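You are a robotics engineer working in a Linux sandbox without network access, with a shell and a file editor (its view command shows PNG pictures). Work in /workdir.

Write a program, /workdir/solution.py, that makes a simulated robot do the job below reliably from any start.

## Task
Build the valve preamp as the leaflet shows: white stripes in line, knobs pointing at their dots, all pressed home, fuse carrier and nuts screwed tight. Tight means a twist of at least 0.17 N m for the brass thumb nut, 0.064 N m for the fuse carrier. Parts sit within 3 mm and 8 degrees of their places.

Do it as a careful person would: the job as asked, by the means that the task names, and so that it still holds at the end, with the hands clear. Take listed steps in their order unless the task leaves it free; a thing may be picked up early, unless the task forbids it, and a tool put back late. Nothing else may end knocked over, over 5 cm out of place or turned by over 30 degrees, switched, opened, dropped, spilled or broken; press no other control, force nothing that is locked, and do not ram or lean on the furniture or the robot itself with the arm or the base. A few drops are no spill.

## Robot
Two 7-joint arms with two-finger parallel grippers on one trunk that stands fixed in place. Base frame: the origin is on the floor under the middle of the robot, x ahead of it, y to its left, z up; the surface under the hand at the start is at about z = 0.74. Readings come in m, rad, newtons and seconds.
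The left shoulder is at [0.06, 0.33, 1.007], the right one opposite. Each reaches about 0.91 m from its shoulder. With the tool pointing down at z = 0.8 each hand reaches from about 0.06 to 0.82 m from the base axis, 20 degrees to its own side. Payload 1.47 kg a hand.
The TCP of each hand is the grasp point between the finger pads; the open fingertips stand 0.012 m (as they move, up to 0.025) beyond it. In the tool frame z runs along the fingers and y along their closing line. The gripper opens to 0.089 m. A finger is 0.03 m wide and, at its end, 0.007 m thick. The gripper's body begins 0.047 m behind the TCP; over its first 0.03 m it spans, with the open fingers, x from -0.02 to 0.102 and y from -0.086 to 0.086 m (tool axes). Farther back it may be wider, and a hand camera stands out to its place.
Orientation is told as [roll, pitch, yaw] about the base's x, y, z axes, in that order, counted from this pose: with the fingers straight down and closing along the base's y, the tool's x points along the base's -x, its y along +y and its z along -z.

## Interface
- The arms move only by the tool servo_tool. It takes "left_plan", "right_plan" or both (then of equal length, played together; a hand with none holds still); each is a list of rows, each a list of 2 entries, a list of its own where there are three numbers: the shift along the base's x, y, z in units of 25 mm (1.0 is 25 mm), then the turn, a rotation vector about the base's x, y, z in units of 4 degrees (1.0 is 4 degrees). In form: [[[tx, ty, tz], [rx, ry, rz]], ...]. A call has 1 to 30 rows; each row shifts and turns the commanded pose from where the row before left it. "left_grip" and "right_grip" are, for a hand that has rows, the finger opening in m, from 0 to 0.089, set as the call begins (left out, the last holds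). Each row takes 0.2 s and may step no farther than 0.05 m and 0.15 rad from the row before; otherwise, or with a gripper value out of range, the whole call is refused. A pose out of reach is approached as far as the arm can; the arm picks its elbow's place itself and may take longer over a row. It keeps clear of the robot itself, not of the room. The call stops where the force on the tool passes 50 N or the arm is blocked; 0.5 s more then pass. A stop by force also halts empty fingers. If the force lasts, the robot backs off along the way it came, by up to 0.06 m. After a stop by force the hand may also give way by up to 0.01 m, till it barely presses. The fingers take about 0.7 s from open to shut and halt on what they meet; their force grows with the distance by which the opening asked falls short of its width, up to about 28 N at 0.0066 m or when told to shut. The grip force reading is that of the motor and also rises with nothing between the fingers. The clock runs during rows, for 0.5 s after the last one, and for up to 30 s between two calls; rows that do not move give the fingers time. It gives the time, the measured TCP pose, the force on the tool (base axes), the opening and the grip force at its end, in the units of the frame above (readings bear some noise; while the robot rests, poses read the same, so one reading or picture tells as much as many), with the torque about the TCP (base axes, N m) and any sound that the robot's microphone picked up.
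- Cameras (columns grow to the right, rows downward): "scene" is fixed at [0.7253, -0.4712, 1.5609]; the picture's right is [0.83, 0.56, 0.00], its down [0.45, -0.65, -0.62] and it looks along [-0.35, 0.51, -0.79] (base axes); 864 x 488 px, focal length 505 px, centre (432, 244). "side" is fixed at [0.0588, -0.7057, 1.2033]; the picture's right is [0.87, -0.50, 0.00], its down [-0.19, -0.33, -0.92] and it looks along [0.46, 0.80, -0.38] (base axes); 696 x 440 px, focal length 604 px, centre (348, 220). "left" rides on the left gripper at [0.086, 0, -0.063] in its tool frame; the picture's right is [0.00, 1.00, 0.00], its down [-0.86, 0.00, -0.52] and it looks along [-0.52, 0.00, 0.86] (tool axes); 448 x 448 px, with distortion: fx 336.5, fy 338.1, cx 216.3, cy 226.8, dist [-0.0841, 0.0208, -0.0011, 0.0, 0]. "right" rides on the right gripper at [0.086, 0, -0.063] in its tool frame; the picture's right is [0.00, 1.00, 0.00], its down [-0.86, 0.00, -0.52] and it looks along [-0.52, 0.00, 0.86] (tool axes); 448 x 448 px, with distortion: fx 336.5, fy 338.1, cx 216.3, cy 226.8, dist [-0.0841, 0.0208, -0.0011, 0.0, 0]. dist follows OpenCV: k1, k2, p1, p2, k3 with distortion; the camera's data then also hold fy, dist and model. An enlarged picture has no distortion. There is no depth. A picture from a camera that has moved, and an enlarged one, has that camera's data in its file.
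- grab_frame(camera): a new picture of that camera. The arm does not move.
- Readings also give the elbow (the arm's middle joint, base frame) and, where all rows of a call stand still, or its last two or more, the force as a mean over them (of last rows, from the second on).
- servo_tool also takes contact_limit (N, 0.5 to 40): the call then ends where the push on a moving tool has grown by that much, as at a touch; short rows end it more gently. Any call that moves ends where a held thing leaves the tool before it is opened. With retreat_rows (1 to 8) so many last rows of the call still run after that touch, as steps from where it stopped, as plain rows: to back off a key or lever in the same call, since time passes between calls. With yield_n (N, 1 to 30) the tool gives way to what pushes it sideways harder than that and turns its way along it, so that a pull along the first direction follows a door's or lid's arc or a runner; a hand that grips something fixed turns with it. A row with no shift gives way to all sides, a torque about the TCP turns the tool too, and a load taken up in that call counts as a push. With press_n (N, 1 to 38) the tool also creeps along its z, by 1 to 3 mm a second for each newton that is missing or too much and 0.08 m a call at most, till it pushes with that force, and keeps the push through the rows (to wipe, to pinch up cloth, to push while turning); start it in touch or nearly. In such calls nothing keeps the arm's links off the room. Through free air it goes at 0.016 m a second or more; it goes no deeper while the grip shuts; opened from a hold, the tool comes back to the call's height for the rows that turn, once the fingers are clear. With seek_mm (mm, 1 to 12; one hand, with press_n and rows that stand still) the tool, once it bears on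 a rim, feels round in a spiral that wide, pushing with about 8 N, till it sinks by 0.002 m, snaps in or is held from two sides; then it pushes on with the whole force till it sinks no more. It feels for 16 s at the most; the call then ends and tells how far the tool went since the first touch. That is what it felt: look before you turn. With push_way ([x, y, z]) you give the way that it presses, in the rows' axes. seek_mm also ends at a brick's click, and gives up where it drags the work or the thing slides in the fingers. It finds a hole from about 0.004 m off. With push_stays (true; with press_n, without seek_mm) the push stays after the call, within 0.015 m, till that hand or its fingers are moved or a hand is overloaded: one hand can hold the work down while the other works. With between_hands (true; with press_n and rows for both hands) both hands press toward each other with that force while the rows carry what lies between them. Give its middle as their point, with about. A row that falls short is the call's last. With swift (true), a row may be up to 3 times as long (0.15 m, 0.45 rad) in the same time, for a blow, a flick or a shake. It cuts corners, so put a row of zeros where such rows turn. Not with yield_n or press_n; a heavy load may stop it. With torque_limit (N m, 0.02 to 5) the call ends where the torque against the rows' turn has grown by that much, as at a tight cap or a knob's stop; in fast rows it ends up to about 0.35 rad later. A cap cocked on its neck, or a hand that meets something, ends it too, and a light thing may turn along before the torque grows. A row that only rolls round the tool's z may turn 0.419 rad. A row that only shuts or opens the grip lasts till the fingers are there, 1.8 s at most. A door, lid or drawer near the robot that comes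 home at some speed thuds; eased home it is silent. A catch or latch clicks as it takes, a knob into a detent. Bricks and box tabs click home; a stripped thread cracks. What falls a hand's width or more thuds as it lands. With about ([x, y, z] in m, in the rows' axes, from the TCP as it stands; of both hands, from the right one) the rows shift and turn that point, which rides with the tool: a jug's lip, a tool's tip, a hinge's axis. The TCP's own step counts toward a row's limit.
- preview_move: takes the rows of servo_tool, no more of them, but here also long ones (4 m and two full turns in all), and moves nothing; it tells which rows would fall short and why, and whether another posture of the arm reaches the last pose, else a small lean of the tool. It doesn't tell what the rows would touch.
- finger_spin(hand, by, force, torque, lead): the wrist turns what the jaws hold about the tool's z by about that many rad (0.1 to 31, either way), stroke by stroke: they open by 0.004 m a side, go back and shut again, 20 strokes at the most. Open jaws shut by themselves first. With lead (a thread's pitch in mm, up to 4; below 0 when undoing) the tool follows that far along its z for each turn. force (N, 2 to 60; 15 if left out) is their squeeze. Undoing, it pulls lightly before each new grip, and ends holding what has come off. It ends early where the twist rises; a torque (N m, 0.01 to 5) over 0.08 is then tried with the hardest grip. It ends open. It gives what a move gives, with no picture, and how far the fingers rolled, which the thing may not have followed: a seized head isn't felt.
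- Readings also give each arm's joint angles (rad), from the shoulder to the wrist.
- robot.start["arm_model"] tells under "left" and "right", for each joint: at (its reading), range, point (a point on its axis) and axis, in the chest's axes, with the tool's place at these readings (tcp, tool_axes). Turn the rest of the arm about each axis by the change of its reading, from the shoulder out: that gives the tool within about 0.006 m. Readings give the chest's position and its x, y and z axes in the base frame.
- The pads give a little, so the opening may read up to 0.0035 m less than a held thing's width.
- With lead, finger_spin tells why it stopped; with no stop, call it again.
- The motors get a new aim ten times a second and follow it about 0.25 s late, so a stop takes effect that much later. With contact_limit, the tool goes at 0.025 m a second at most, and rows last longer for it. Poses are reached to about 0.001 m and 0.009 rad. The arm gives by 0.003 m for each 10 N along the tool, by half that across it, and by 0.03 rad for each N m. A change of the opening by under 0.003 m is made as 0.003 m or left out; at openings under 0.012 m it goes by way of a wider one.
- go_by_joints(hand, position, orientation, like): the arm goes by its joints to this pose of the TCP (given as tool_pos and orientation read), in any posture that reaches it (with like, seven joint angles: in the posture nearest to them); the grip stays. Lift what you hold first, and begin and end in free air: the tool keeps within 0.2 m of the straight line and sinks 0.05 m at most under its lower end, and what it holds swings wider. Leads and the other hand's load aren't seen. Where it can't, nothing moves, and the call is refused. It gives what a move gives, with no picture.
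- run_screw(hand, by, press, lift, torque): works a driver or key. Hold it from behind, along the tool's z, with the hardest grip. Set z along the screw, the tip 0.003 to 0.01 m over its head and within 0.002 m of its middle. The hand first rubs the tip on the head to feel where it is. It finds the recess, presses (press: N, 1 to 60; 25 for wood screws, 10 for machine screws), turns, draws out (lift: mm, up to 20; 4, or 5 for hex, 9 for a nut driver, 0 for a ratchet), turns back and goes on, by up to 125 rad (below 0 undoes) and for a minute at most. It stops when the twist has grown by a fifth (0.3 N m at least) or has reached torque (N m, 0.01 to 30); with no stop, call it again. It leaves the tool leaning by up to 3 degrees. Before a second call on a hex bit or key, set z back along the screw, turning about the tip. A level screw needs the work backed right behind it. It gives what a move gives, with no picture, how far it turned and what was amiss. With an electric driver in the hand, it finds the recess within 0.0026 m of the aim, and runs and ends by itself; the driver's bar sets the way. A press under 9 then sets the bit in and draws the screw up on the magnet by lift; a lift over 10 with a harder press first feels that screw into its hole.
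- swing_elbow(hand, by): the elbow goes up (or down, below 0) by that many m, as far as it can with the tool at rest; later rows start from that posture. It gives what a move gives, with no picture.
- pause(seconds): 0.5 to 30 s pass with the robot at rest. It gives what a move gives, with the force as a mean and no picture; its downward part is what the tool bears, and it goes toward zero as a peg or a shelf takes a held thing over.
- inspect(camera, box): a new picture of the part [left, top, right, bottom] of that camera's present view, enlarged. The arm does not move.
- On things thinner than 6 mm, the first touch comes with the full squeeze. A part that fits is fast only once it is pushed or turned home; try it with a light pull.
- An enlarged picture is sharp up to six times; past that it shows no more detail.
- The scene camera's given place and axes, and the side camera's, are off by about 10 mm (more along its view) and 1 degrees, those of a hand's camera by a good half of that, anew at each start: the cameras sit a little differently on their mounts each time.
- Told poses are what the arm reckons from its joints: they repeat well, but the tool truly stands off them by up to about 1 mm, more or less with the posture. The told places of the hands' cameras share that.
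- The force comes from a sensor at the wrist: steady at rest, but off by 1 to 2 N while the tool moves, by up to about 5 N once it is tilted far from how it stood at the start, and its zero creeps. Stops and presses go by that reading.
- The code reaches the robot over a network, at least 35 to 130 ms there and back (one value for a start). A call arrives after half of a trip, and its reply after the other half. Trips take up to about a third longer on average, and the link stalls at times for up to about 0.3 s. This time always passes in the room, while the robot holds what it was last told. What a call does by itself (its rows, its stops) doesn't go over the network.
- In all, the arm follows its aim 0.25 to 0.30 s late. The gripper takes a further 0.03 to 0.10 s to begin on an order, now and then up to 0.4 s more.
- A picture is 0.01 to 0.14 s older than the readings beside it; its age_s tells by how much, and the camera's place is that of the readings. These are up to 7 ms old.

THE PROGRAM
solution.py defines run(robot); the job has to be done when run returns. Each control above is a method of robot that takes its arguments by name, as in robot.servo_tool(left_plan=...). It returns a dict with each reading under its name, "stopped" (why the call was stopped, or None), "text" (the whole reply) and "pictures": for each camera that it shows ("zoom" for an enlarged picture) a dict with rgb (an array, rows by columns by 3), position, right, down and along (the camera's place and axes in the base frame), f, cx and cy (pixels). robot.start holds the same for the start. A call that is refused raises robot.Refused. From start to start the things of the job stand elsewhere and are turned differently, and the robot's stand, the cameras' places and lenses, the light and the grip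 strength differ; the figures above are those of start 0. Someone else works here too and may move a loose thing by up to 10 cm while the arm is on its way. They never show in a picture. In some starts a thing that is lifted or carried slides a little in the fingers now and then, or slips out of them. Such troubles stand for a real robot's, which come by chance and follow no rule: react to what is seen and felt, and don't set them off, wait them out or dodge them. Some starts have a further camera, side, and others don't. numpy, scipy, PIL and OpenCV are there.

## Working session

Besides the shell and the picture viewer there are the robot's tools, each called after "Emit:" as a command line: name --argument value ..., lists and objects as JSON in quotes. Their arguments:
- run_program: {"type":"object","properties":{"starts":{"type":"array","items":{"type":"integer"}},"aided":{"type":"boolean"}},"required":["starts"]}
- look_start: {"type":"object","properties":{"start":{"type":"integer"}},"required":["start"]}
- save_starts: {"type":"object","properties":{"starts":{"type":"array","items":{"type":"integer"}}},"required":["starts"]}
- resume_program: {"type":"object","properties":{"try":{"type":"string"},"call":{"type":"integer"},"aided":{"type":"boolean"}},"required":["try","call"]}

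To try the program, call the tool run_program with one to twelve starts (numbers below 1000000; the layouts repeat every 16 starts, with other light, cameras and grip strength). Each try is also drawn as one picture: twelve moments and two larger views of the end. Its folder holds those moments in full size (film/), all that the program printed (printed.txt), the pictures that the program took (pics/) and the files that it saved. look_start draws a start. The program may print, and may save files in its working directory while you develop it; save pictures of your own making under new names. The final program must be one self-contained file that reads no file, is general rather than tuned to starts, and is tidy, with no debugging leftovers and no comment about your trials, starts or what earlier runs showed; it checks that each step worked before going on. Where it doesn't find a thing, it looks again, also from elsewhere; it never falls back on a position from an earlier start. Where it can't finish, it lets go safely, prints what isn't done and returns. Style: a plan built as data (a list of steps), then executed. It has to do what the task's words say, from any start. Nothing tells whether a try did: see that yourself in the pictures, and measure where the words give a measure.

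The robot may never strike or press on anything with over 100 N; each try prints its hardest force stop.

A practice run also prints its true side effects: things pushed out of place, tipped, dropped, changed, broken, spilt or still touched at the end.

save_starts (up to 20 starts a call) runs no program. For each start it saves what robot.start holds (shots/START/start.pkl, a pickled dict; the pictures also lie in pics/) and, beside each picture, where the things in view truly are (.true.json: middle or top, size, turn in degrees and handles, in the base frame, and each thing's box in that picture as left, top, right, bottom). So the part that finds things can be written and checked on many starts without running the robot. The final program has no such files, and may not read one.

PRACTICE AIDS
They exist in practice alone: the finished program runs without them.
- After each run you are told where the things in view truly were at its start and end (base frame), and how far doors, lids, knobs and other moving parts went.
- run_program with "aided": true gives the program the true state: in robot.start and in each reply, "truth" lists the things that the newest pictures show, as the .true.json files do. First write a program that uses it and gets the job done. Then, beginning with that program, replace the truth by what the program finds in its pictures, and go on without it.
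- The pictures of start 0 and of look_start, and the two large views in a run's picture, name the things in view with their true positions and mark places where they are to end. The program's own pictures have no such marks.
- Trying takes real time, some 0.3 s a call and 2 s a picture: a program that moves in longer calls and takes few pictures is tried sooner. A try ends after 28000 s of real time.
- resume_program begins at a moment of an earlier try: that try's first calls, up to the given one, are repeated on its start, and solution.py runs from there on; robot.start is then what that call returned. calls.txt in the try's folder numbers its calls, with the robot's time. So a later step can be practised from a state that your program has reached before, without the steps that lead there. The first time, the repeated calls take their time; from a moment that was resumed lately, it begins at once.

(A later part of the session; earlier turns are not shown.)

View /workdir/v/a.png

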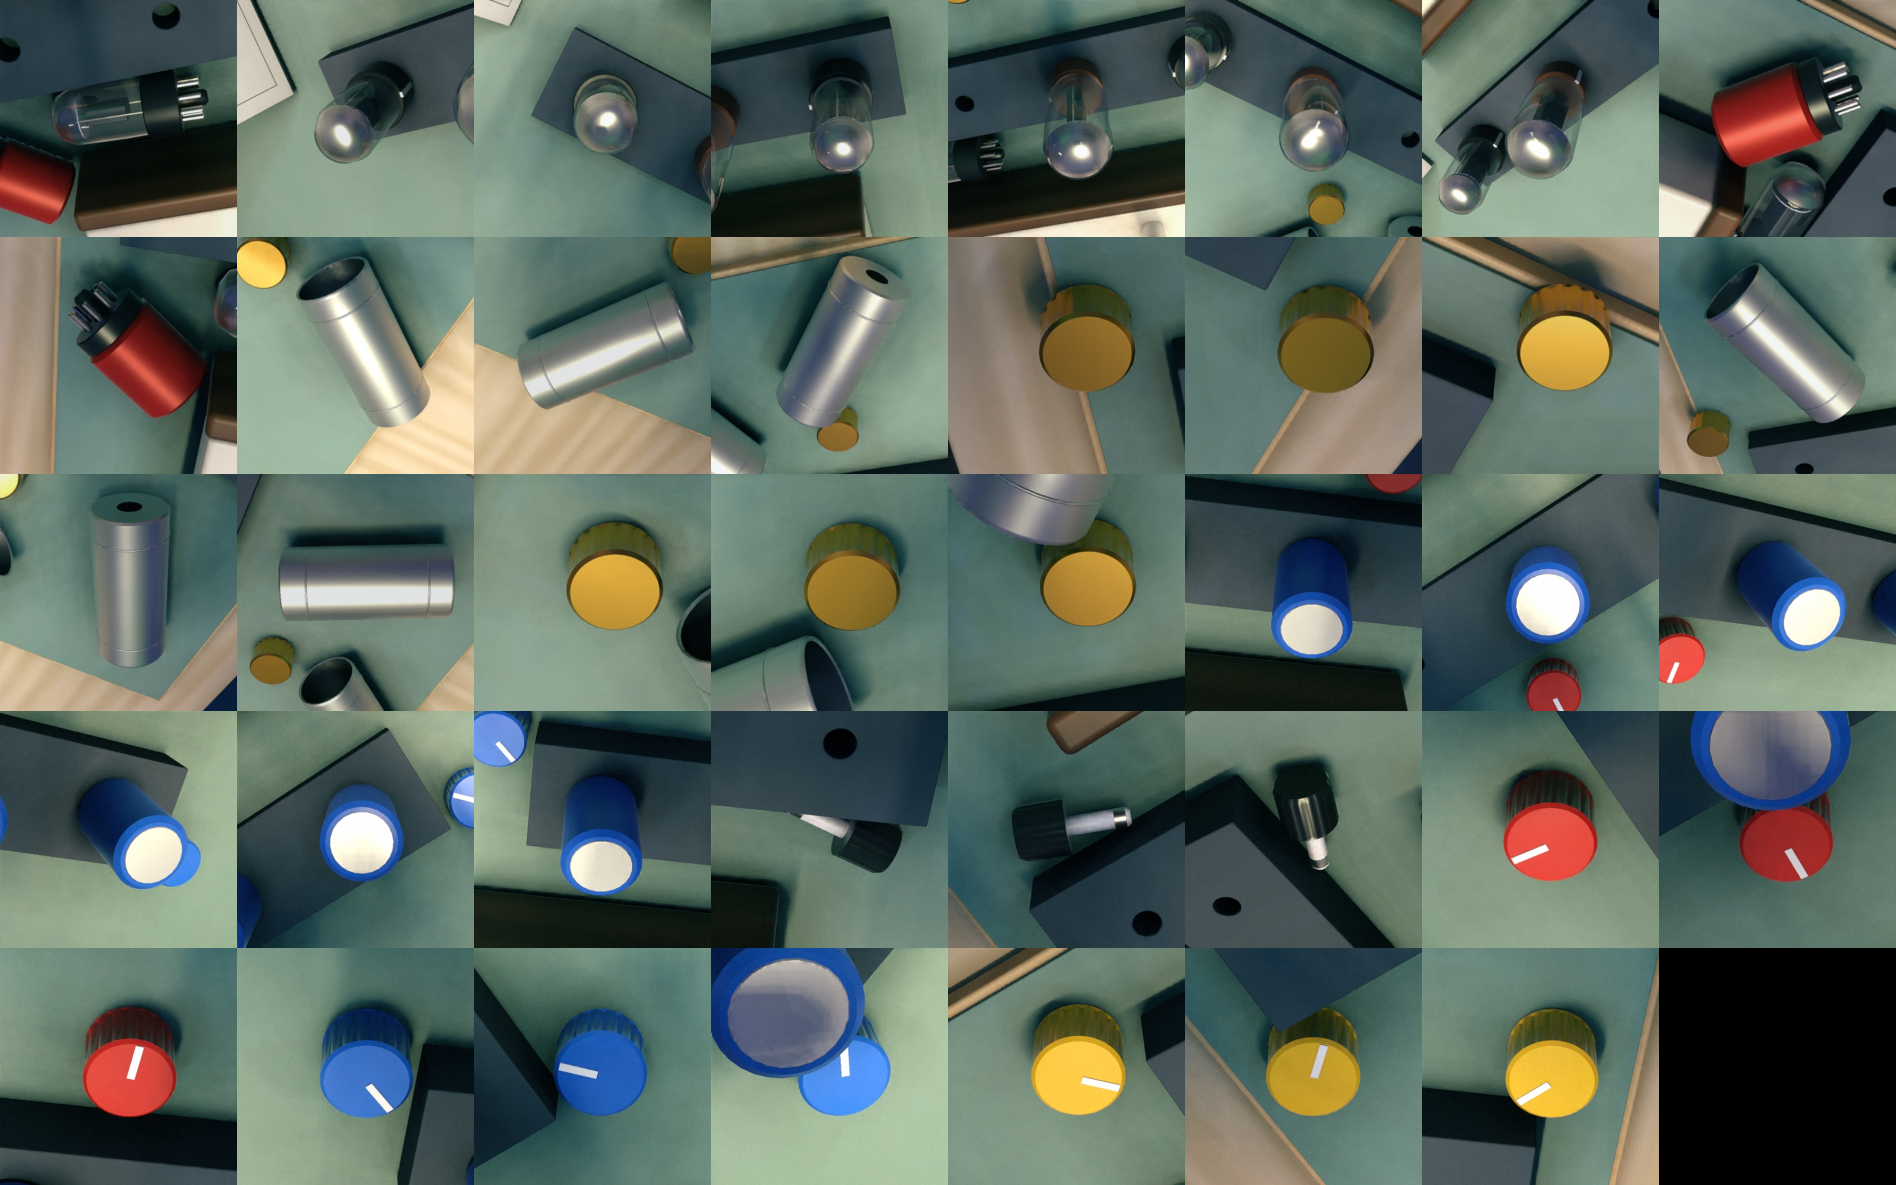

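Emit:
run_program --starts '[16,17,18,20,21,22,23,24,25,26,27,28]' --aided true

```text
start 16: the program ran to its end; ended at 371 s after 179 calls; force stops 0; side effects: none; picture: runs/020_start16/film.png
truly, at the start (base frame, m): preamp chassis middle [0.475, 0.115, 0.834], turned 82.0 degrees; black valve guard middle [0.478, -0.236, 0.766], turned 3.0 degrees; small valve middle [0.408, 0.341, 0.791], turned -87.0 degrees; small valve middle [0.548, 0.349, 0.791], turned -87.0 degrees; large valve middle [0.478, 0.345, 0.799], turned -87.0 degrees; red input transformer middle [0.478, 0.45, 0.769], turned -111.0 degrees; blue capacitor middle [0.431, -0.098, 0.793], turned -87.0 degrees; screening can middle [0.635, 0.404, 0.771], turned 138.0 degrees; brass thumb nut middle [0.331, 0.383, 0.76], turned -72.0 degrees; blue capacitor middle [0.501, -0.094, 0.793], turned -87.0 degrees; screening can middle [0.617, 0.481, 0.771], turned -155.0 degrees; brass thumb nut middle [0.357, 0.467, 0.76], turned 148.0 degrees; fuse carrier middle [0.31, -0.106, 0.762], turned -163.0 degrees; red pointer knob middle [0.449, -0.175, 0.761], turned -158.0 degrees; blue pointer knob middle [0.54, -0.144, 0.761], turned -174.0 degrees; yellow pointer knob middle [0.349, -0.145, 0.761], turned -119.0 degrees
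truly, at the end (base frame, m): preamp chassis middle [0.475, 0.115, 0.834], turned 82.0 degrees; black valve guard middle [0.478, -0.236, 0.766], turned 3.0 degrees; small valve middle [0.408, 0.341, 0.791], turned -87.0 degrees; small valve middle [0.548, 0.349, 0.791], turned -87.0 degrees; large valve middle [0.478, 0.345, 0.799], turned -87.0 degrees; red input transformer middle [0.478, 0.45, 0.769], turned -111.0 degrees; blue capacitor middle [0.431, -0.098, 0.793], turned -87.0 degrees; screening can middle [0.635, 0.404, 0.771], turned 138.0 degrees; brass thumb nut middle [0.331, 0.383, 0.76], turned -72.0 degrees; blue capacitor middle [0.501, -0.094, 0.793], turned -87.0 degrees; screening can middle [0.617, 0.481, 0.771], turned -155.0 degrees; brass thumb nut middle [0.357, 0.467, 0.76], turned 148.0 degrees; fuse carrier middle [0.31, -0.106, 0.762], turned -163.0 degrees; red pointer knob middle [0.449, -0.175, 0.761], turned -158.0 degrees; blue pointer knob middle [0.54, -0.144, 0.761], turned -174.0 degrees; yellow pointer knob middle [0.349, -0.145, 0.761], turned -119.0 degrees
[-0.513 -0.497  0.007  1.998  0.005  1.641 -0.009] [0.3393 0.4829 1.1433]
[-0.517 -0.497  0.009  1.998  0.007  1.642 -0.003] [ 0.339  -0.4827  1.144 ]

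start 17: the program ran to its end; ended at 348 s after 167 calls; force stops 0; side effects: none; picture: runs/020_start17/film.png
truly, at the start (base frame, m): preamp chassis middle [0.516, 0.112, 0.834], turned -93.0 degrees; black valve guard middle [0.499, -0.248, 0.766], turned -3.0 degrees; small valve middle [0.491, 0.385, 0.769], turned 79.0 degrees; small valve middle [0.626, 0.327, 0.791], turned -93.0 degrees; large valve middle [0.556, 0.33, 0.799], turned -93.0 degrees; red input transformer middle [0.353, 0.15, 0.769], turned 51.0 degrees; blue capacitor middle [0.466, -0.106, 0.793], turned -93.0 degrees; screening can middle [0.71, 0.374, 0.771], turned 156.0 degrees; brass thumb nut middle [0.437, 0.439, 0.76], turned -26.0 degrees; blue capacitor middle [0.536, -0.109, 0.793], turned -93.0 degrees; screening can middle [0.403, 0.492, 0.77], turned -102.0 degrees; brass thumb nut middle [0.539, 0.472, 0.76], turned -22.0 degrees; fuse carrier middle [0.394, -0.029, 0.762], turned 24.0 degrees; red pointer knob middle [0.479, -0.18, 0.761], turned -54.0 degrees; blue pointer knob middle [0.569, -0.195, 0.761], turned 88.0 degrees; yellow pointer knob middle [0.343, -0.122, 0.761], turned 0.0 degrees
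truly, at the end (base frame, m): preamp chassis middle [0.516, 0.112, 0.834], turned -93.0 degrees; black valve guard middle [0.499, -0.248, 0.766], turned -3.0 degrees; small valve middle [0.491, 0.385, 0.769], turned 79.0 degrees; small valve middle [0.626, 0.327, 0.791], turned -93.0 degrees; large valve middle [0.556, 0.33, 0.799], turned -93.0 degrees; red input transformer middle [0.353, 0.15, 0.769], turned 51.0 degrees; blue capacitor middle [0.466, -0.106, 0.793], turned -93.0 degrees; screening can middle [0.71, 0.374, 0.771], turned 156.0 degrees; brass thumb nut middle [0.437, 0.439, 0.76], turned -26.0 degrees; blue capacitor middle [0.536, -0.109, 0.793], turned -93.0 degrees; screening can middle [0.403, 0.492, 0.77], turned -102.0 degrees; brass thumb nut middle [0.539, 0.472, 0.76], turned -22.0 degrees; fuse carrier middle [0.394, -0.029, 0.762], turned 24.0 degrees; red pointer knob middle [0.479, -0.18, 0.761], turned -54.0 degrees; blue pointer knob middle [0.569, -0.195, 0.761], turned 88.0 degrees; yellow pointer knob middle [0.343, -0.122, 0.761], turned 0.0 degrees
[-0.511 -0.499  0.007  2.     0.003  1.639 -0.005] [0.3395 0.483  1.144 ]
[-0.518 -0.499  0.012  2.     0.005  1.641 -0.007] [ 0.339  -0.4829  1.1439]
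survey -0.17 0.38 the right hand has no way there
no view 12 -300

start 18: the program ran to its end; ended at 210 s after 98 calls; force stops 0; side effects: none; picture: runs/020_start18/film.png
truly, at the start (base frame, m): preamp chassis middle [0.572, 0.124, 0.834], turned -83.0 degrees; black valve guard middle [0.587, -0.26, 0.766], turned 2.0 degrees; small valve middle [0.523, 0.318, 0.791], turned -88.0 degrees; small valve middle [0.663, 0.324, 0.791], turned -88.0 degrees; large valve middle [0.593, 0.321, 0.799], turned -88.0 degrees; red input transformer middle [0.427, 0.106, 0.769], turned 75.0 degrees; blue capacitor middle [0.541, -0.122, 0.793], turned -88.0 degrees; screening can middle [0.411, 0.44, 0.771], turned 171.0 degrees; brass thumb nut middle [0.468, 0.459, 0.76], turned 67.0 degrees; blue capacitor middle [0.611, -0.119, 0.793], turned -88.0 degrees; screening can middle [0.698, 0.383, 0.771], turned -151.0 degrees; brass thumb nut middle [0.515, 0.388, 0.76], turned -88.0 degrees; fuse carrier middle [0.409, -0.119, 0.754], turned 152.0 degrees; red pointer knob middle [0.514, -0.195, 0.761], turned 38.0 degrees; blue pointer knob middle [0.646, -0.167, 0.761], turned -21.0 degrees; yellow pointer knob middle [0.435, -0.216, 0.761], turned -30.0 degrees
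truly, at the end (base frame, m): preamp chassis middle [0.572, 0.124, 0.834], turned -83.0 degrees; black valve guard middle [0.587, -0.26, 0.766], turned 2.0 degrees; small valve middle [0.523, 0.318, 0.791], turned -88.0 degrees; small valve middle [0.663, 0.324, 0.791], turned -88.0 degrees; large valve middle [0.593, 0.321, 0.799], turned -88.0 degrees; red input transformer middle [0.427, 0.106, 0.769], turned 75.0 degrees; blue capacitor middle [0.541, -0.122, 0.793], turned -88.0 degrees; screening can middle [0.411, 0.44, 0.771], turned 171.0 degrees; brass thumb nut middle [0.468, 0.459, 0.76], turned 67.0 degrees; blue capacitor middle [0.611, -0.119, 0.793], turned -88.0 degrees; screening can middle [0.698, 0.383, 0.771], turned -151.0 degrees; brass thumb nut middle [0.515, 0.388, 0.76], turned -88.0 degrees; fuse carrier middle [0.409, -0.119, 0.754], turned 152.0 degrees; red pointer knob middle [0.514, -0.195, 0.761], turned 38.0 degrees; blue pointer knob middle [0.646, -0.167, 0.761], turned -21.0 degrees; yellow pointer knob middle [0.435, -0.216, 0.761], turned -30.0 degrees
[-0.51  -0.501  0.003  2.     0.005  1.637 -0.003] [0.3396 0.4833 1.1446]
[-0.515 -0.501  0.01   2.     0.005  1.641 -0.005] [ 0.3392 -0.4821  1.144 ]
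survey -0.17 0.38 the left hand has no way there
survey 0.08 0.38 the left hand has no way there
survey 0.08 0.13 the left hand has no way there
no view cal 330
no view cal 240
no view cal 210
no view cal 120
no view 2 80
no view 2 300
no view 2 210
no view 3 210
no view 3 300
no view 3 80
no view 4 80
no view 4 300
no view 4 210
no view 7 210
no view 7 300
no view 7 80
no view 8 80
no view 8 300
no view 8 210
no view 10 80
no view 10 300
no view 10 210
no view 11 210
no view 11 300
no view 11 80
survey -0.17 0.38 the right hand has no way there
no view 5 -300

start 20: the program ran to its end; ended at 330 s after 163 calls; force stops 0; side effects: none; picture: runs/020_start20/film.png
truly, at the start (base frame, m): preamp chassis middle [0.513, 0.005, 0.834], turned 91.0 degrees; black valve guard middle [0.506, -0.392, 0.766], turned 0.0 degrees; small valve middle [0.47, 0.188, 0.791], turned -90.0 degrees; small valve middle [0.61, 0.187, 0.791], turned -90.0 degrees; large valve middle [0.54, 0.188, 0.799], turned -90.0 degrees; red input transformer middle [0.37, 0.011, 0.769], turned -135.0 degrees; blue capacitor middle [0.467, -0.252, 0.793], turned -90.0 degrees; screening can middle [0.658, 0.283, 0.771], turned -150.0 degrees; brass thumb nut middle [0.367, 0.287, 0.76], turned 30.0 degrees; blue capacitor middle [0.537, -0.252, 0.793], turned -90.0 degrees; screening can middle [0.404, 0.341, 0.771], turned -93.0 degrees; brass thumb nut middle [0.5, 0.322, 0.76], turned 35.0 degrees; fuse carrier middle [0.417, -0.176, 0.761], turned 55.0 degrees; red pointer knob middle [0.496, -0.345, 0.761], turned -2.0 degrees; blue pointer knob middle [0.555, -0.322, 0.761], turned 132.0 degrees; yellow pointer knob middle [0.35, -0.335, 0.761], turned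 131.0 degrees
truly, at the end (base frame, m): preamp chassis middle [0.513, 0.005, 0.834], turned 91.0 degrees; black valve guard middle [0.506, -0.392, 0.766], turned 0.0 degrees; small valve middle [0.47, 0.188, 0.791], turned -90.0 degrees; small valve middle [0.61, 0.187, 0.791], turned -90.0 degrees; large valve middle [0.54, 0.188, 0.799], turned -90.0 degrees; red input transformer middle [0.37, 0.011, 0.769], turned -135.0 degrees; blue capacitor middle [0.467, -0.252, 0.793], turned -90.0 degrees; screening can middle [0.658, 0.283, 0.771], turned -150.0 degrees; brass thumb nut middle [0.367, 0.287, 0.76], turned 30.0 degrees; blue capacitor middle [0.537, -0.252, 0.793], turned -90.0 degrees; screening can middle [0.404, 0.341, 0.771], turned -93.0 degrees; brass thumb nut middle [0.5, 0.322, 0.76], turned 35.0 degrees; fuse carrier middle [0.417, -0.176, 0.761], turned 55.0 degrees; red pointer knob middle [0.496, -0.345, 0.761], turned -2.0 degrees; blue pointer knob middle [0.555, -0.322, 0.761], turned 132.0 degrees; yellow pointer knob middle [0.35, -0.335, 0.761], turned 131.0 degrees
[-0.518 -0.501  0.01   2.002  0.005  1.641 -0.005] [0.3385 0.4832 1.1434]
[-0.511 -0.503  0.007  2.002  0.005  1.639 -0.005] [ 0.3391 -0.4821  1.1443]
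no view 2 300
no view 2 210
no view 3 300
no view 5 300
no view 5 80
no view 12 -210

start 21: the program ran to its end; ended at 323 s after 160 calls; force stops 0; side effects: none; picture: runs/020_start21/film.png
truly, at the start (base frame, m): preamp chassis middle [0.547, -0.125, 0.834], turned -89.0 degrees; black valve guard middle [0.556, -0.485, 0.766], turned 1.0 degrees; small valve middle [0.517, 0.05, 0.786], turned -138.0 degrees; small valve middle [0.641, 0.098, 0.791], turned -89.0 degrees; large valve middle [0.571, 0.096, 0.799], turned -89.0 degrees; red input transformer middle [0.416, -0.041, 0.769], turned 13.0 degrees; blue capacitor middle [0.512, -0.346, 0.793], turned -89.0 degrees; screening can middle [0.744, 0.18, 0.771], turned 48.0 degrees; brass thumb nut middle [0.427, 0.192, 0.76], turned -26.0 degrees; blue capacitor middle [0.582, -0.344, 0.793], turned -89.0 degrees; screening can middle [0.626, 0.239, 0.771], turned -149.0 degrees; brass thumb nut middle [0.522, 0.133, 0.76], turned -174.0 degrees; fuse carrier middle [0.407, -0.296, 0.761], turned -88.0 degrees; red pointer knob middle [0.514, -0.416, 0.761], turned -77.0 degrees; blue pointer knob middle [0.636, -0.348, 0.761], turned 71.0 degrees; yellow pointer knob middle [0.469, -0.436, 0.761], turned -124.0 degrees
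truly, at the end (base frame, m): preamp chassis middle [0.547, -0.125, 0.834], turned -89.0 degrees; black valve guard middle [0.556, -0.485, 0.766], turned 1.0 degrees; small valve middle [0.517, 0.05, 0.786], turned -138.0 degrees; small valve middle [0.641, 0.098, 0.791], turned -89.0 degrees; large valve middle [0.571, 0.096, 0.799], turned -89.0 degrees; red input transformer middle [0.416, -0.041, 0.769], turned 13.0 degrees; blue capacitor middle [0.512, -0.346, 0.793], turned -89.0 degrees; screening can middle [0.744, 0.18, 0.771], turned 48.0 degrees; brass thumb nut middle [0.427, 0.192, 0.76], turned -26.0 degrees; blue capacitor middle [0.582, -0.344, 0.793], turned -89.0 degrees; screening can middle [0.626, 0.239, 0.771], turned -149.0 degrees; brass thumb nut middle [0.522, 0.133, 0.76], turned -174.0 degrees; fuse carrier middle [0.407, -0.296, 0.761], turned -88.0 degrees; red pointer knob middle [0.514, -0.416, 0.761], turned -77.0 degrees; blue pointer knob middle [0.636, -0.348, 0.761], turned 71.0 degrees; yellow pointer knob middle [0.469, -0.436, 0.761], turned -124.0 degrees
[-0.517 -0.501  0.014  2.002  0.003  1.637 -0.005] [0.3395 0.482  1.1438]
[-0.52  -0.499  0.012  1.998  0.009  1.639 -0.007] [ 0.3396 -0.483   1.1447]
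survey -0.17 0.38 the left hand has no way there
no view 2 300
no view 2 210
no view 5 300
no view 5 80

start 22: the program ran to its end; ended at 357 s after 170 calls; force stops 0; side effects: none; picture: runs/020_start22/film.png
truly, at the start (base frame, m): preamp chassis middle [0.441, 0.048, 0.834], turned 86.0 degrees; black valve guard middle [0.508, -0.285, 0.766], turned 4.0 degrees; small valve middle [0.432, 0.291, 0.791], turned -86.0 degrees; small valve middle [0.571, 0.3, 0.791], turned -86.0 degrees; large valve middle [0.501, 0.296, 0.799], turned -86.0 degrees; red input transformer middle [0.338, 0.242, 0.769], turned -92.0 degrees; blue capacitor middle [0.459, -0.148, 0.793], turned -86.0 degrees; screening can middle [0.302, 0.415, 0.771], turned 129.0 degrees; brass thumb nut middle [0.381, 0.373, 0.76], turned 8.0 degrees; blue capacitor middle [0.529, -0.143, 0.793], turned -86.0 degrees; screening can middle [0.482, 0.45, 0.771], turned 58.0 degrees; brass thumb nut middle [0.423, 0.393, 0.76], turned 75.0 degrees; fuse carrier middle [0.389, -0.152, 0.774], turned -86.0 degrees; red pointer knob middle [0.505, -0.214, 0.761], turned -4.0 degrees; blue pointer knob middle [0.582, -0.217, 0.761], turned -41.0 degrees; yellow pointer knob middle [0.427, -0.216, 0.761], turned -69.0 degrees
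truly, at the end (base frame, m): preamp chassis middle [0.441, 0.048, 0.834], turned 86.0 degrees; black valve guard middle [0.508, -0.285, 0.766], turned 4.0 degrees; small valve middle [0.432, 0.291, 0.791], turned -86.0 degrees; small valve middle [0.571, 0.3, 0.791], turned -86.0 degrees; large valve middle [0.501, 0.296, 0.799], turned -86.0 degrees; red input transformer middle [0.338, 0.242, 0.769], turned -92.0 degrees; blue capacitor middle [0.459, -0.148, 0.793], turned -86.0 degrees; screening can middle [0.302, 0.415, 0.771], turned 129.0 degrees; brass thumb nut middle [0.381, 0.373, 0.76], turned 8.0 degrees; blue capacitor middle [0.529, -0.143, 0.793], turned -86.0 degrees; screening can middle [0.482, 0.45, 0.771], turned 58.0 degrees; brass thumb nut middle [0.423, 0.393, 0.76], turned 75.0 degrees; fuse carrier middle [0.389, -0.152, 0.774], turned -86.0 degrees; red pointer knob middle [0.505, -0.214, 0.761], turned -4.0 degrees; blue pointer knob middle [0.582, -0.217, 0.761], turned -41.0 degrees; yellow pointer knob middle [0.427, -0.216, 0.761], turned -69.0 degrees
[-5.060e-01 -5.010e-01  3.000e-03  2.002e+00  2.000e-03  1.639e+00
  2.000e-03] [0.3391 0.4825 1.1437]
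[-0.52  -0.499  0.014  2.     0.007  1.641 -0.009] [ 0.3396 -0.4824  1.1439]
no view 6 -300
no view 9 -300
no view 12 -300
no view 12 -210

start 23: the program ran to its end; ended at 344 s after 167 calls; force stops 0; side effects: none; picture: runs/020_start23/film.png
truly, at the start (base frame, m): preamp chassis middle [0.544, 0.119, 0.834], turned -90.0 degrees; black valve guard middle [0.547, -0.241, 0.766], turned 0.0 degrees; small valve middle [0.502, 0.339, 0.791], turned -90.0 degrees; small valve middle [0.635, 0.295, 0.786], turned -167.0 degrees; large valve middle [0.572, 0.339, 0.799], turned -90.0 degrees; red input transformer middle [0.402, 0.488, 0.769], turned 140.0 degrees; blue capacitor middle [0.506, -0.101, 0.793], turned -90.0 degrees; screening can middle [0.597, 0.468, 0.77], turned -98.0 degrees; brass thumb nut middle [0.455, 0.376, 0.76], turned 43.0 degrees; blue capacitor middle [0.576, -0.101, 0.793], turned -90.0 degrees; screening can middle [0.558, 0.413, 0.771], turned 123.0 degrees; brass thumb nut middle [0.497, 0.409, 0.76], turned -90.0 degrees; fuse carrier middle [0.436, -0.102, 0.774], turned -90.0 degrees; red pointer knob middle [0.498, -0.311, 0.752], turned -171.0 degrees; blue pointer knob middle [0.547, -0.149, 0.761], turned 141.0 degrees; yellow pointer knob middle [0.377, -0.181, 0.761], turned 174.0 degrees
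truly, at the end (base frame, m): preamp chassis middle [0.544, 0.119, 0.834], turned -90.0 degrees; black valve guard middle [0.547, -0.241, 0.766], turned 0.0 degrees; small valve middle [0.502, 0.339, 0.791], turned -90.0 degrees; small valve middle [0.635, 0.295, 0.786], turned -167.0 degrees; large valve middle [0.572, 0.339, 0.799], turned -90.0 degrees; red input transformer middle [0.402, 0.488, 0.769], turned 140.0 degrees; blue capacitor middle [0.506, -0.101, 0.793], turned -90.0 degrees; screening can middle [0.597, 0.468, 0.77], turned -98.0 degrees; brass thumb nut middle [0.455, 0.376, 0.76], turned 43.0 degrees; blue capacitor middle [0.576, -0.101, 0.793], turned -90.0 degrees; screening can middle [0.558, 0.413, 0.771], turned 123.0 degrees; brass thumb nut middle [0.497, 0.409, 0.76], turned -90.0 degrees; fuse carrier middle [0.436, -0.102, 0.774], turned -90.0 degrees; red pointer knob middle [0.498, -0.311, 0.752], turned -171.0 degrees; blue pointer knob middle [0.547, -0.149, 0.761], turned 141.0 degrees; yellow pointer knob middle [0.377, -0.181, 0.761], turned 174.0 degrees
[-0.517 -0.497  0.014  1.998  0.002  1.642 -0.007] [0.3394 0.4822 1.1438]
[-0.508 -0.497  0.005  1.997  0.     1.644 -0.003] [ 0.339  -0.4827  1.1444]
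no view 3 210
no view 3 300
survey -0.17 0.38 the right hand has no way there

start 24: the program ran to its end; ended at 370 s after 172 calls; force stops 0; side effects: none; picture: runs/020_start24/film.png
truly, at the start (base frame, m): preamp chassis middle [0.518, -0.039, 0.834], turned -93.0 degrees; black valve guard middle [0.497, -0.398, 0.766], turned -3.0 degrees; small valve middle [0.492, 0.137, 0.767], turned -85.0 degrees; small valve middle [0.626, 0.218, 0.767], turned -83.0 degrees; large valve middle [0.561, 0.179, 0.799], turned -93.0 degrees; red input transformer middle [0.478, 0.254, 0.769], turned -92.0 degrees; blue capacitor middle [0.465, -0.256, 0.793], turned -93.0 degrees; screening can middle [0.703, 0.215, 0.771], turned -179.0 degrees; brass thumb nut middle [0.381, 0.291, 0.76], turned 39.0 degrees; blue capacitor middle [0.535, -0.26, 0.793], turned -93.0 degrees; screening can middle [0.469, 0.339, 0.77], turned -151.0 degrees; brass thumb nut middle [0.541, 0.235, 0.76], turned 107.0 degrees; fuse carrier middle [0.371, -0.215, 0.761], turned -81.0 degrees; red pointer knob middle [0.479, -0.321, 0.761], turned -86.0 degrees; blue pointer knob middle [0.549, -0.32, 0.761], turned 76.0 degrees; yellow pointer knob middle [0.414, -0.32, 0.761], turned -47.0 degrees
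truly, at the end (base frame, m): preamp chassis middle [0.518, -0.039, 0.834], turned -93.0 degrees; black valve guard middle [0.497, -0.398, 0.766], turned -3.0 degrees; small valve middle [0.492, 0.137, 0.767], turned -85.0 degrees; small valve middle [0.626, 0.218, 0.767], turned -83.0 degrees; large valve middle [0.561, 0.179, 0.799], turned -93.0 degrees; red input transformer middle [0.478, 0.254, 0.769], turned -92.0 degrees; blue capacitor middle [0.465, -0.256, 0.793], turned -93.0 degrees; screening can middle [0.703, 0.215, 0.771], turned -179.0 degrees; brass thumb nut middle [0.381, 0.291, 0.76], turned 39.0 degrees; blue capacitor middle [0.535, -0.26, 0.793], turned -93.0 degrees; screening can middle [0.469, 0.339, 0.77], turned -151.0 degrees; brass thumb nut middle [0.541, 0.235, 0.76], turned 107.0 degrees; fuse carrier middle [0.371, -0.215, 0.761], turned -81.0 degrees; red pointer knob middle [0.479, -0.321, 0.761], turned -86.0 degrees; blue pointer knob middle [0.549, -0.32, 0.761], turned 76.0 degrees; yellow pointer knob middle [0.414, -0.32, 0.761], turned -47.0 degrees
[-5.110e-01 -5.030e-01  5.000e-03  2.002e+00  2.000e-03  1.639e+00
 -2.000e-03] [0.3384 0.4829 1.1444]
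[-0.515 -0.499  0.01   2.     0.007  1.641 -0.007] [ 0.3392 -0.4822  1.1437]
no view 2 300
no view 2 210

start 25: the program ran to its end; ended at 349 s after 162 calls; force stops 0; side effects: none; picture: runs/020_start25/film.png
truly, at the start (base frame, m): preamp chassis middle [0.561, -0.012, 0.834], turned -91.0 degrees; black valve guard middle [0.552, -0.372, 0.766], turned -1.0 degrees; small valve middle [0.51, 0.164, 0.767], turned 103.0 degrees; small valve middle [0.696, 0.244, 0.767], turned 101.0 degrees; large valve middle [0.596, 0.207, 0.799], turned -91.0 degrees; red input transformer middle [0.77, 0.279, 0.769], turned -78.0 degrees; blue capacitor middle [0.515, -0.231, 0.793], turned -91.0 degrees; screening can middle [0.428, 0.072, 0.771], turned -37.0 degrees; brass thumb nut middle [0.458, 0.281, 0.76], turned -91.0 degrees; blue capacitor middle [0.585, -0.232, 0.793], turned -91.0 degrees; screening can middle [0.575, 0.269, 0.771], turned -108.0 degrees; brass thumb nut middle [0.515, 0.333, 0.76], turned -150.0 degrees; fuse carrier middle [0.391, -0.124, 0.762], turned 152.0 degrees; red pointer knob middle [0.536, -0.282, 0.761], turned 19.0 degrees; blue pointer knob middle [0.583, -0.302, 0.761], turned -109.0 degrees; yellow pointer knob middle [0.455, -0.298, 0.761], turned 51.0 degrees
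truly, at the end (base frame, m): preamp chassis middle [0.561, -0.012, 0.834], turned -91.0 degrees; black valve guard middle [0.552, -0.372, 0.766], turned -1.0 degrees; small valve middle [0.51, 0.164, 0.767], turned 103.0 degrees; small valve middle [0.696, 0.244, 0.767], turned 101.0 degrees; large valve middle [0.596, 0.207, 0.799], turned -91.0 degrees; red input transformer middle [0.77, 0.279, 0.769], turned -78.0 degrees; blue capacitor middle [0.515, -0.231, 0.793], turned -91.0 degrees; screening can middle [0.428, 0.072, 0.771], turned -37.0 degrees; brass thumb nut middle [0.458, 0.281, 0.76], turned -91.0 degrees; blue capacitor middle [0.585, -0.232, 0.793], turned -91.0 degrees; screening can middle [0.575, 0.269, 0.771], turned -108.0 degrees; brass thumb nut middle [0.515, 0.333, 0.76], turned -150.0 degrees; fuse carrier middle [0.391, -0.124, 0.762], turned 152.0 degrees; red pointer knob middle [0.536, -0.282, 0.761], turned 19.0 degrees; blue pointer knob middle [0.583, -0.302, 0.761], turned -109.0 degrees; yellow pointer knob middle [0.455, -0.298, 0.761], turned 51.0 degrees
[-0.499 -0.499 -0.003  1.998  0.002  1.641 -0.002] [0.3393 0.4829 1.1445]
[-0.515 -0.497  0.01   1.998  0.005  1.641 -0.005] [ 0.3394 -0.4826  1.1441]
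survey -0.17 0.38 the left hand has no way there
no view 2 300
no view 2 210
no view 7 300
no view 7 80

start 26: the program ran to its end; ended at 338 s after 164 calls; force stops 0; side effects: none; picture: runs/020_start26/film.png
truly, at the start (base frame, m): preamp chassis middle [0.434, -0.06, 0.834], turned -84.0 degrees; black valve guard middle [0.471, -0.418, 0.766], turned 6.0 degrees; small valve middle [0.345, 0.228, 0.767], turned 179.0 degrees; small valve middle [0.49, 0.22, 0.768], turned 112.0 degrees; large valve middle [0.442, 0.162, 0.799], turned -84.0 degrees; red input transformer middle [0.265, 0.031, 0.769], turned 3.0 degrees; blue capacitor middle [0.417, -0.283, 0.793], turned -84.0 degrees; screening can middle [0.525, 0.314, 0.771], turned -107.0 degrees; brass thumb nut middle [0.321, 0.275, 0.76], turned -150.0 degrees; blue capacitor middle [0.486, -0.276, 0.793], turned -84.0 degrees; screening can middle [0.559, 0.248, 0.771], turned -130.0 degrees; brass thumb nut middle [0.365, 0.293, 0.76], turned 98.0 degrees; fuse carrier middle [0.266, -0.264, 0.759], turned -167.0 degrees; red pointer knob middle [0.406, -0.362, 0.761], turned -127.0 degrees; blue pointer knob middle [0.477, -0.35, 0.761], turned 160.0 degrees; yellow pointer knob middle [0.325, -0.354, 0.761], turned 55.0 degrees
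truly, at the end (base frame, m): preamp chassis middle [0.434, -0.06, 0.834], turned -84.0 degrees; black valve guard middle [0.471, -0.418, 0.766], turned 6.0 degrees; small valve middle [0.345, 0.228, 0.767], turned 179.0 degrees; small valve middle [0.49, 0.22, 0.768], turned 112.0 degrees; large valve middle [0.442, 0.162, 0.799], turned -84.0 degrees; red input transformer middle [0.265, 0.031, 0.769], turned 3.0 degrees; blue capacitor middle [0.417, -0.283, 0.793], turned -84.0 degrees; screening can middle [0.525, 0.314, 0.771], turned -107.0 degrees; brass thumb nut middle [0.321, 0.275, 0.76], turned -150.0 degrees; blue capacitor middle [0.486, -0.276, 0.793], turned -84.0 degrees; screening can middle [0.559, 0.248, 0.771], turned -130.0 degrees; brass thumb nut middle [0.365, 0.293, 0.76], turned 98.0 degrees; fuse carrier middle [0.266, -0.264, 0.759], turned -167.0 degrees; red pointer knob middle [0.406, -0.362, 0.761], turned -127.0 degrees; blue pointer knob middle [0.477, -0.35, 0.761], turned 160.0 degrees; yellow pointer knob middle [0.325, -0.354, 0.761], turned 55.0 degrees
[-0.515 -0.501  0.01   2.002  0.005  1.637 -0.009] [0.3394 0.4826 1.1443]
[-0.534 -0.496  0.024  1.997  0.01   1.644 -0.01 ] [ 0.3394 -0.4828  1.1437]
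no view 10 80
no view 10 300
no view 10 210
no view 11 210
no view 11 300
no view 11 80

start 27: the program ran to its end; ended at 346 s after 168 calls; force stops 0; side effects: none; picture: runs/020_start27/film.png
truly, at the start (base frame, m): preamp chassis middle [0.618, -0.042, 0.834], turned -86.0 degrees; black valve guard middle [0.645, -0.401, 0.766], turned 4.0 degrees; small valve middle [0.562, 0.175, 0.791], turned -86.0 degrees; small valve middle [0.69, 0.14, 0.767], turned -104.0 degrees; large valve middle [0.632, 0.18, 0.799], turned -86.0 degrees; red input transformer middle [0.461, 0.039, 0.769], turned -22.0 degrees; blue capacitor middle [0.595, -0.264, 0.793], turned -86.0 degrees; screening can middle [0.478, 0.221, 0.771], turned -98.0 degrees; brass thumb nut middle [0.465, 0.269, 0.76], turned 158.0 degrees; blue capacitor middle [0.664, -0.259, 0.793], turned -86.0 degrees; screening can middle [0.555, 0.33, 0.771], turned -89.0 degrees; brass thumb nut middle [0.552, 0.244, 0.76], turned -86.0 degrees; fuse carrier middle [0.546, -0.227, 0.762], turned -90.0 degrees; red pointer knob middle [0.6, -0.334, 0.761], turned -74.0 degrees; blue pointer knob middle [0.67, -0.329, 0.761], turned -104.0 degrees; yellow pointer knob middle [0.519, -0.345, 0.761], turned 49.0 degrees
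truly, at the end (base frame, m): preamp chassis middle [0.618, -0.042, 0.834], turned -86.0 degrees; black valve guard middle [0.645, -0.401, 0.766], turned 4.0 degrees; small valve middle [0.562, 0.175, 0.791], turned -86.0 degrees; small valve middle [0.69, 0.14, 0.767], turned -104.0 degrees; large valve middle [0.632, 0.18, 0.799], turned -86.0 degrees; red input transformer middle [0.461, 0.039, 0.769], turned -22.0 degrees; blue capacitor middle [0.595, -0.264, 0.793], turned -86.0 degrees; screening can middle [0.478, 0.221, 0.771], turned -98.0 degrees; brass thumb nut middle [0.465, 0.269, 0.76], turned 158.0 degrees; blue capacitor middle [0.664, -0.259, 0.793], turned -86.0 degrees; screening can middle [0.555, 0.33, 0.771], turned -89.0 degrees; brass thumb nut middle [0.552, 0.244, 0.76], turned -86.0 degrees; fuse carrier middle [0.546, -0.227, 0.762], turned -90.0 degrees; red pointer knob middle [0.6, -0.334, 0.761], turned -74.0 degrees; blue pointer knob middle [0.67, -0.329, 0.761], turned -104.0 degrees; yellow pointer knob middle [0.519, -0.345, 0.761], turned 49.0 degrees
[-0.515 -0.499  0.005  2.     0.007  1.641 -0.01 ] [0.3387 0.4831 1.1442]
[-0.518 -0.497  0.012  1.998  0.007  1.641 -0.005] [ 0.3396 -0.4826  1.1441]
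no view 3 210
no view 3 300
no view 5 300
no view 12 -300
no view 12 -210

start 28: the program ran to its end; ended at 349 s after 173 calls; force stops 0; side effects: none; picture: runs/020_start28/film.png
truly, at the start (base frame, m): preamp chassis middle [0.445, -0.024, 0.834], turned -90.0 degrees; black valve guard middle [0.448, -0.384, 0.766], turned 0.0 degrees; small valve middle [0.404, 0.195, 0.791], turned -90.0 degrees; small valve middle [0.554, 0.253, 0.767], turned -22.0 degrees; large valve middle [0.474, 0.196, 0.799], turned -90.0 degrees; red input transformer middle [0.368, 0.263, 0.769], turned 39.0 degrees; blue capacitor middle [0.407, -0.245, 0.793], turned -90.0 degrees; screening can middle [0.507, 0.347, 0.771], turned -124.0 degrees; brass thumb nut middle [0.371, 0.321, 0.76], turned -151.0 degrees; blue capacitor middle [0.477, -0.244, 0.793], turned -90.0 degrees; screening can middle [0.642, 0.268, 0.771], turned -37.0 degrees; brass thumb nut middle [0.448, 0.277, 0.76], turned -111.0 degrees; fuse carrier middle [0.326, -0.15, 0.761], turned -74.0 degrees; red pointer knob middle [0.427, -0.299, 0.761], turned 78.0 degrees; blue pointer knob middle [0.477, -0.328, 0.761], turned -50.0 degrees; yellow pointer knob middle [0.349, -0.3, 0.761], turned -169.0 degrees
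truly, at the end (base frame, m): preamp chassis middle [0.445, -0.024, 0.834], turned -90.0 degrees; black valve guard middle [0.448, -0.384, 0.766], turned 0.0 degrees; small valve middle [0.404, 0.195, 0.791], turned -90.0 degrees; small valve middle [0.554, 0.253, 0.767], turned -22.0 degrees; large valve middle [0.474, 0.196, 0.799], turned -90.0 degrees; red input transformer middle [0.368, 0.263, 0.769], turned 39.0 degrees; blue capacitor middle [0.407, -0.245, 0.793], turned -90.0 degrees; screening can middle [0.507, 0.347, 0.771], turned -124.0 degrees; brass thumb nut middle [0.371, 0.321, 0.76], turned -151.0 degrees; blue capacitor middle [0.477, -0.244, 0.793], turned -90.0 degrees; screening can middle [0.642, 0.268, 0.771], turned -37.0 degrees; brass thumb nut middle [0.448, 0.277, 0.76], turned -111.0 degrees; fuse carrier middle [0.326, -0.15, 0.761], turned -74.0 degrees; red pointer knob middle [0.427, -0.299, 0.761], turned 78.0 degrees; blue pointer knob middle [0.477, -0.328, 0.761], turned -50.0 degrees; yellow pointer knob middle [0.349, -0.3, 0.761], turned -169.0 degrees
[-0.517 -0.497  0.01   1.998  0.005  1.641 -0.003] [0.3394 0.4831 1.1443]
[-0.513 -0.499  0.012  1.998  0.002  1.641  0.   ] [ 0.3395 -0.4822  1.1445]
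no view 12 -80
no view 12 -300
```

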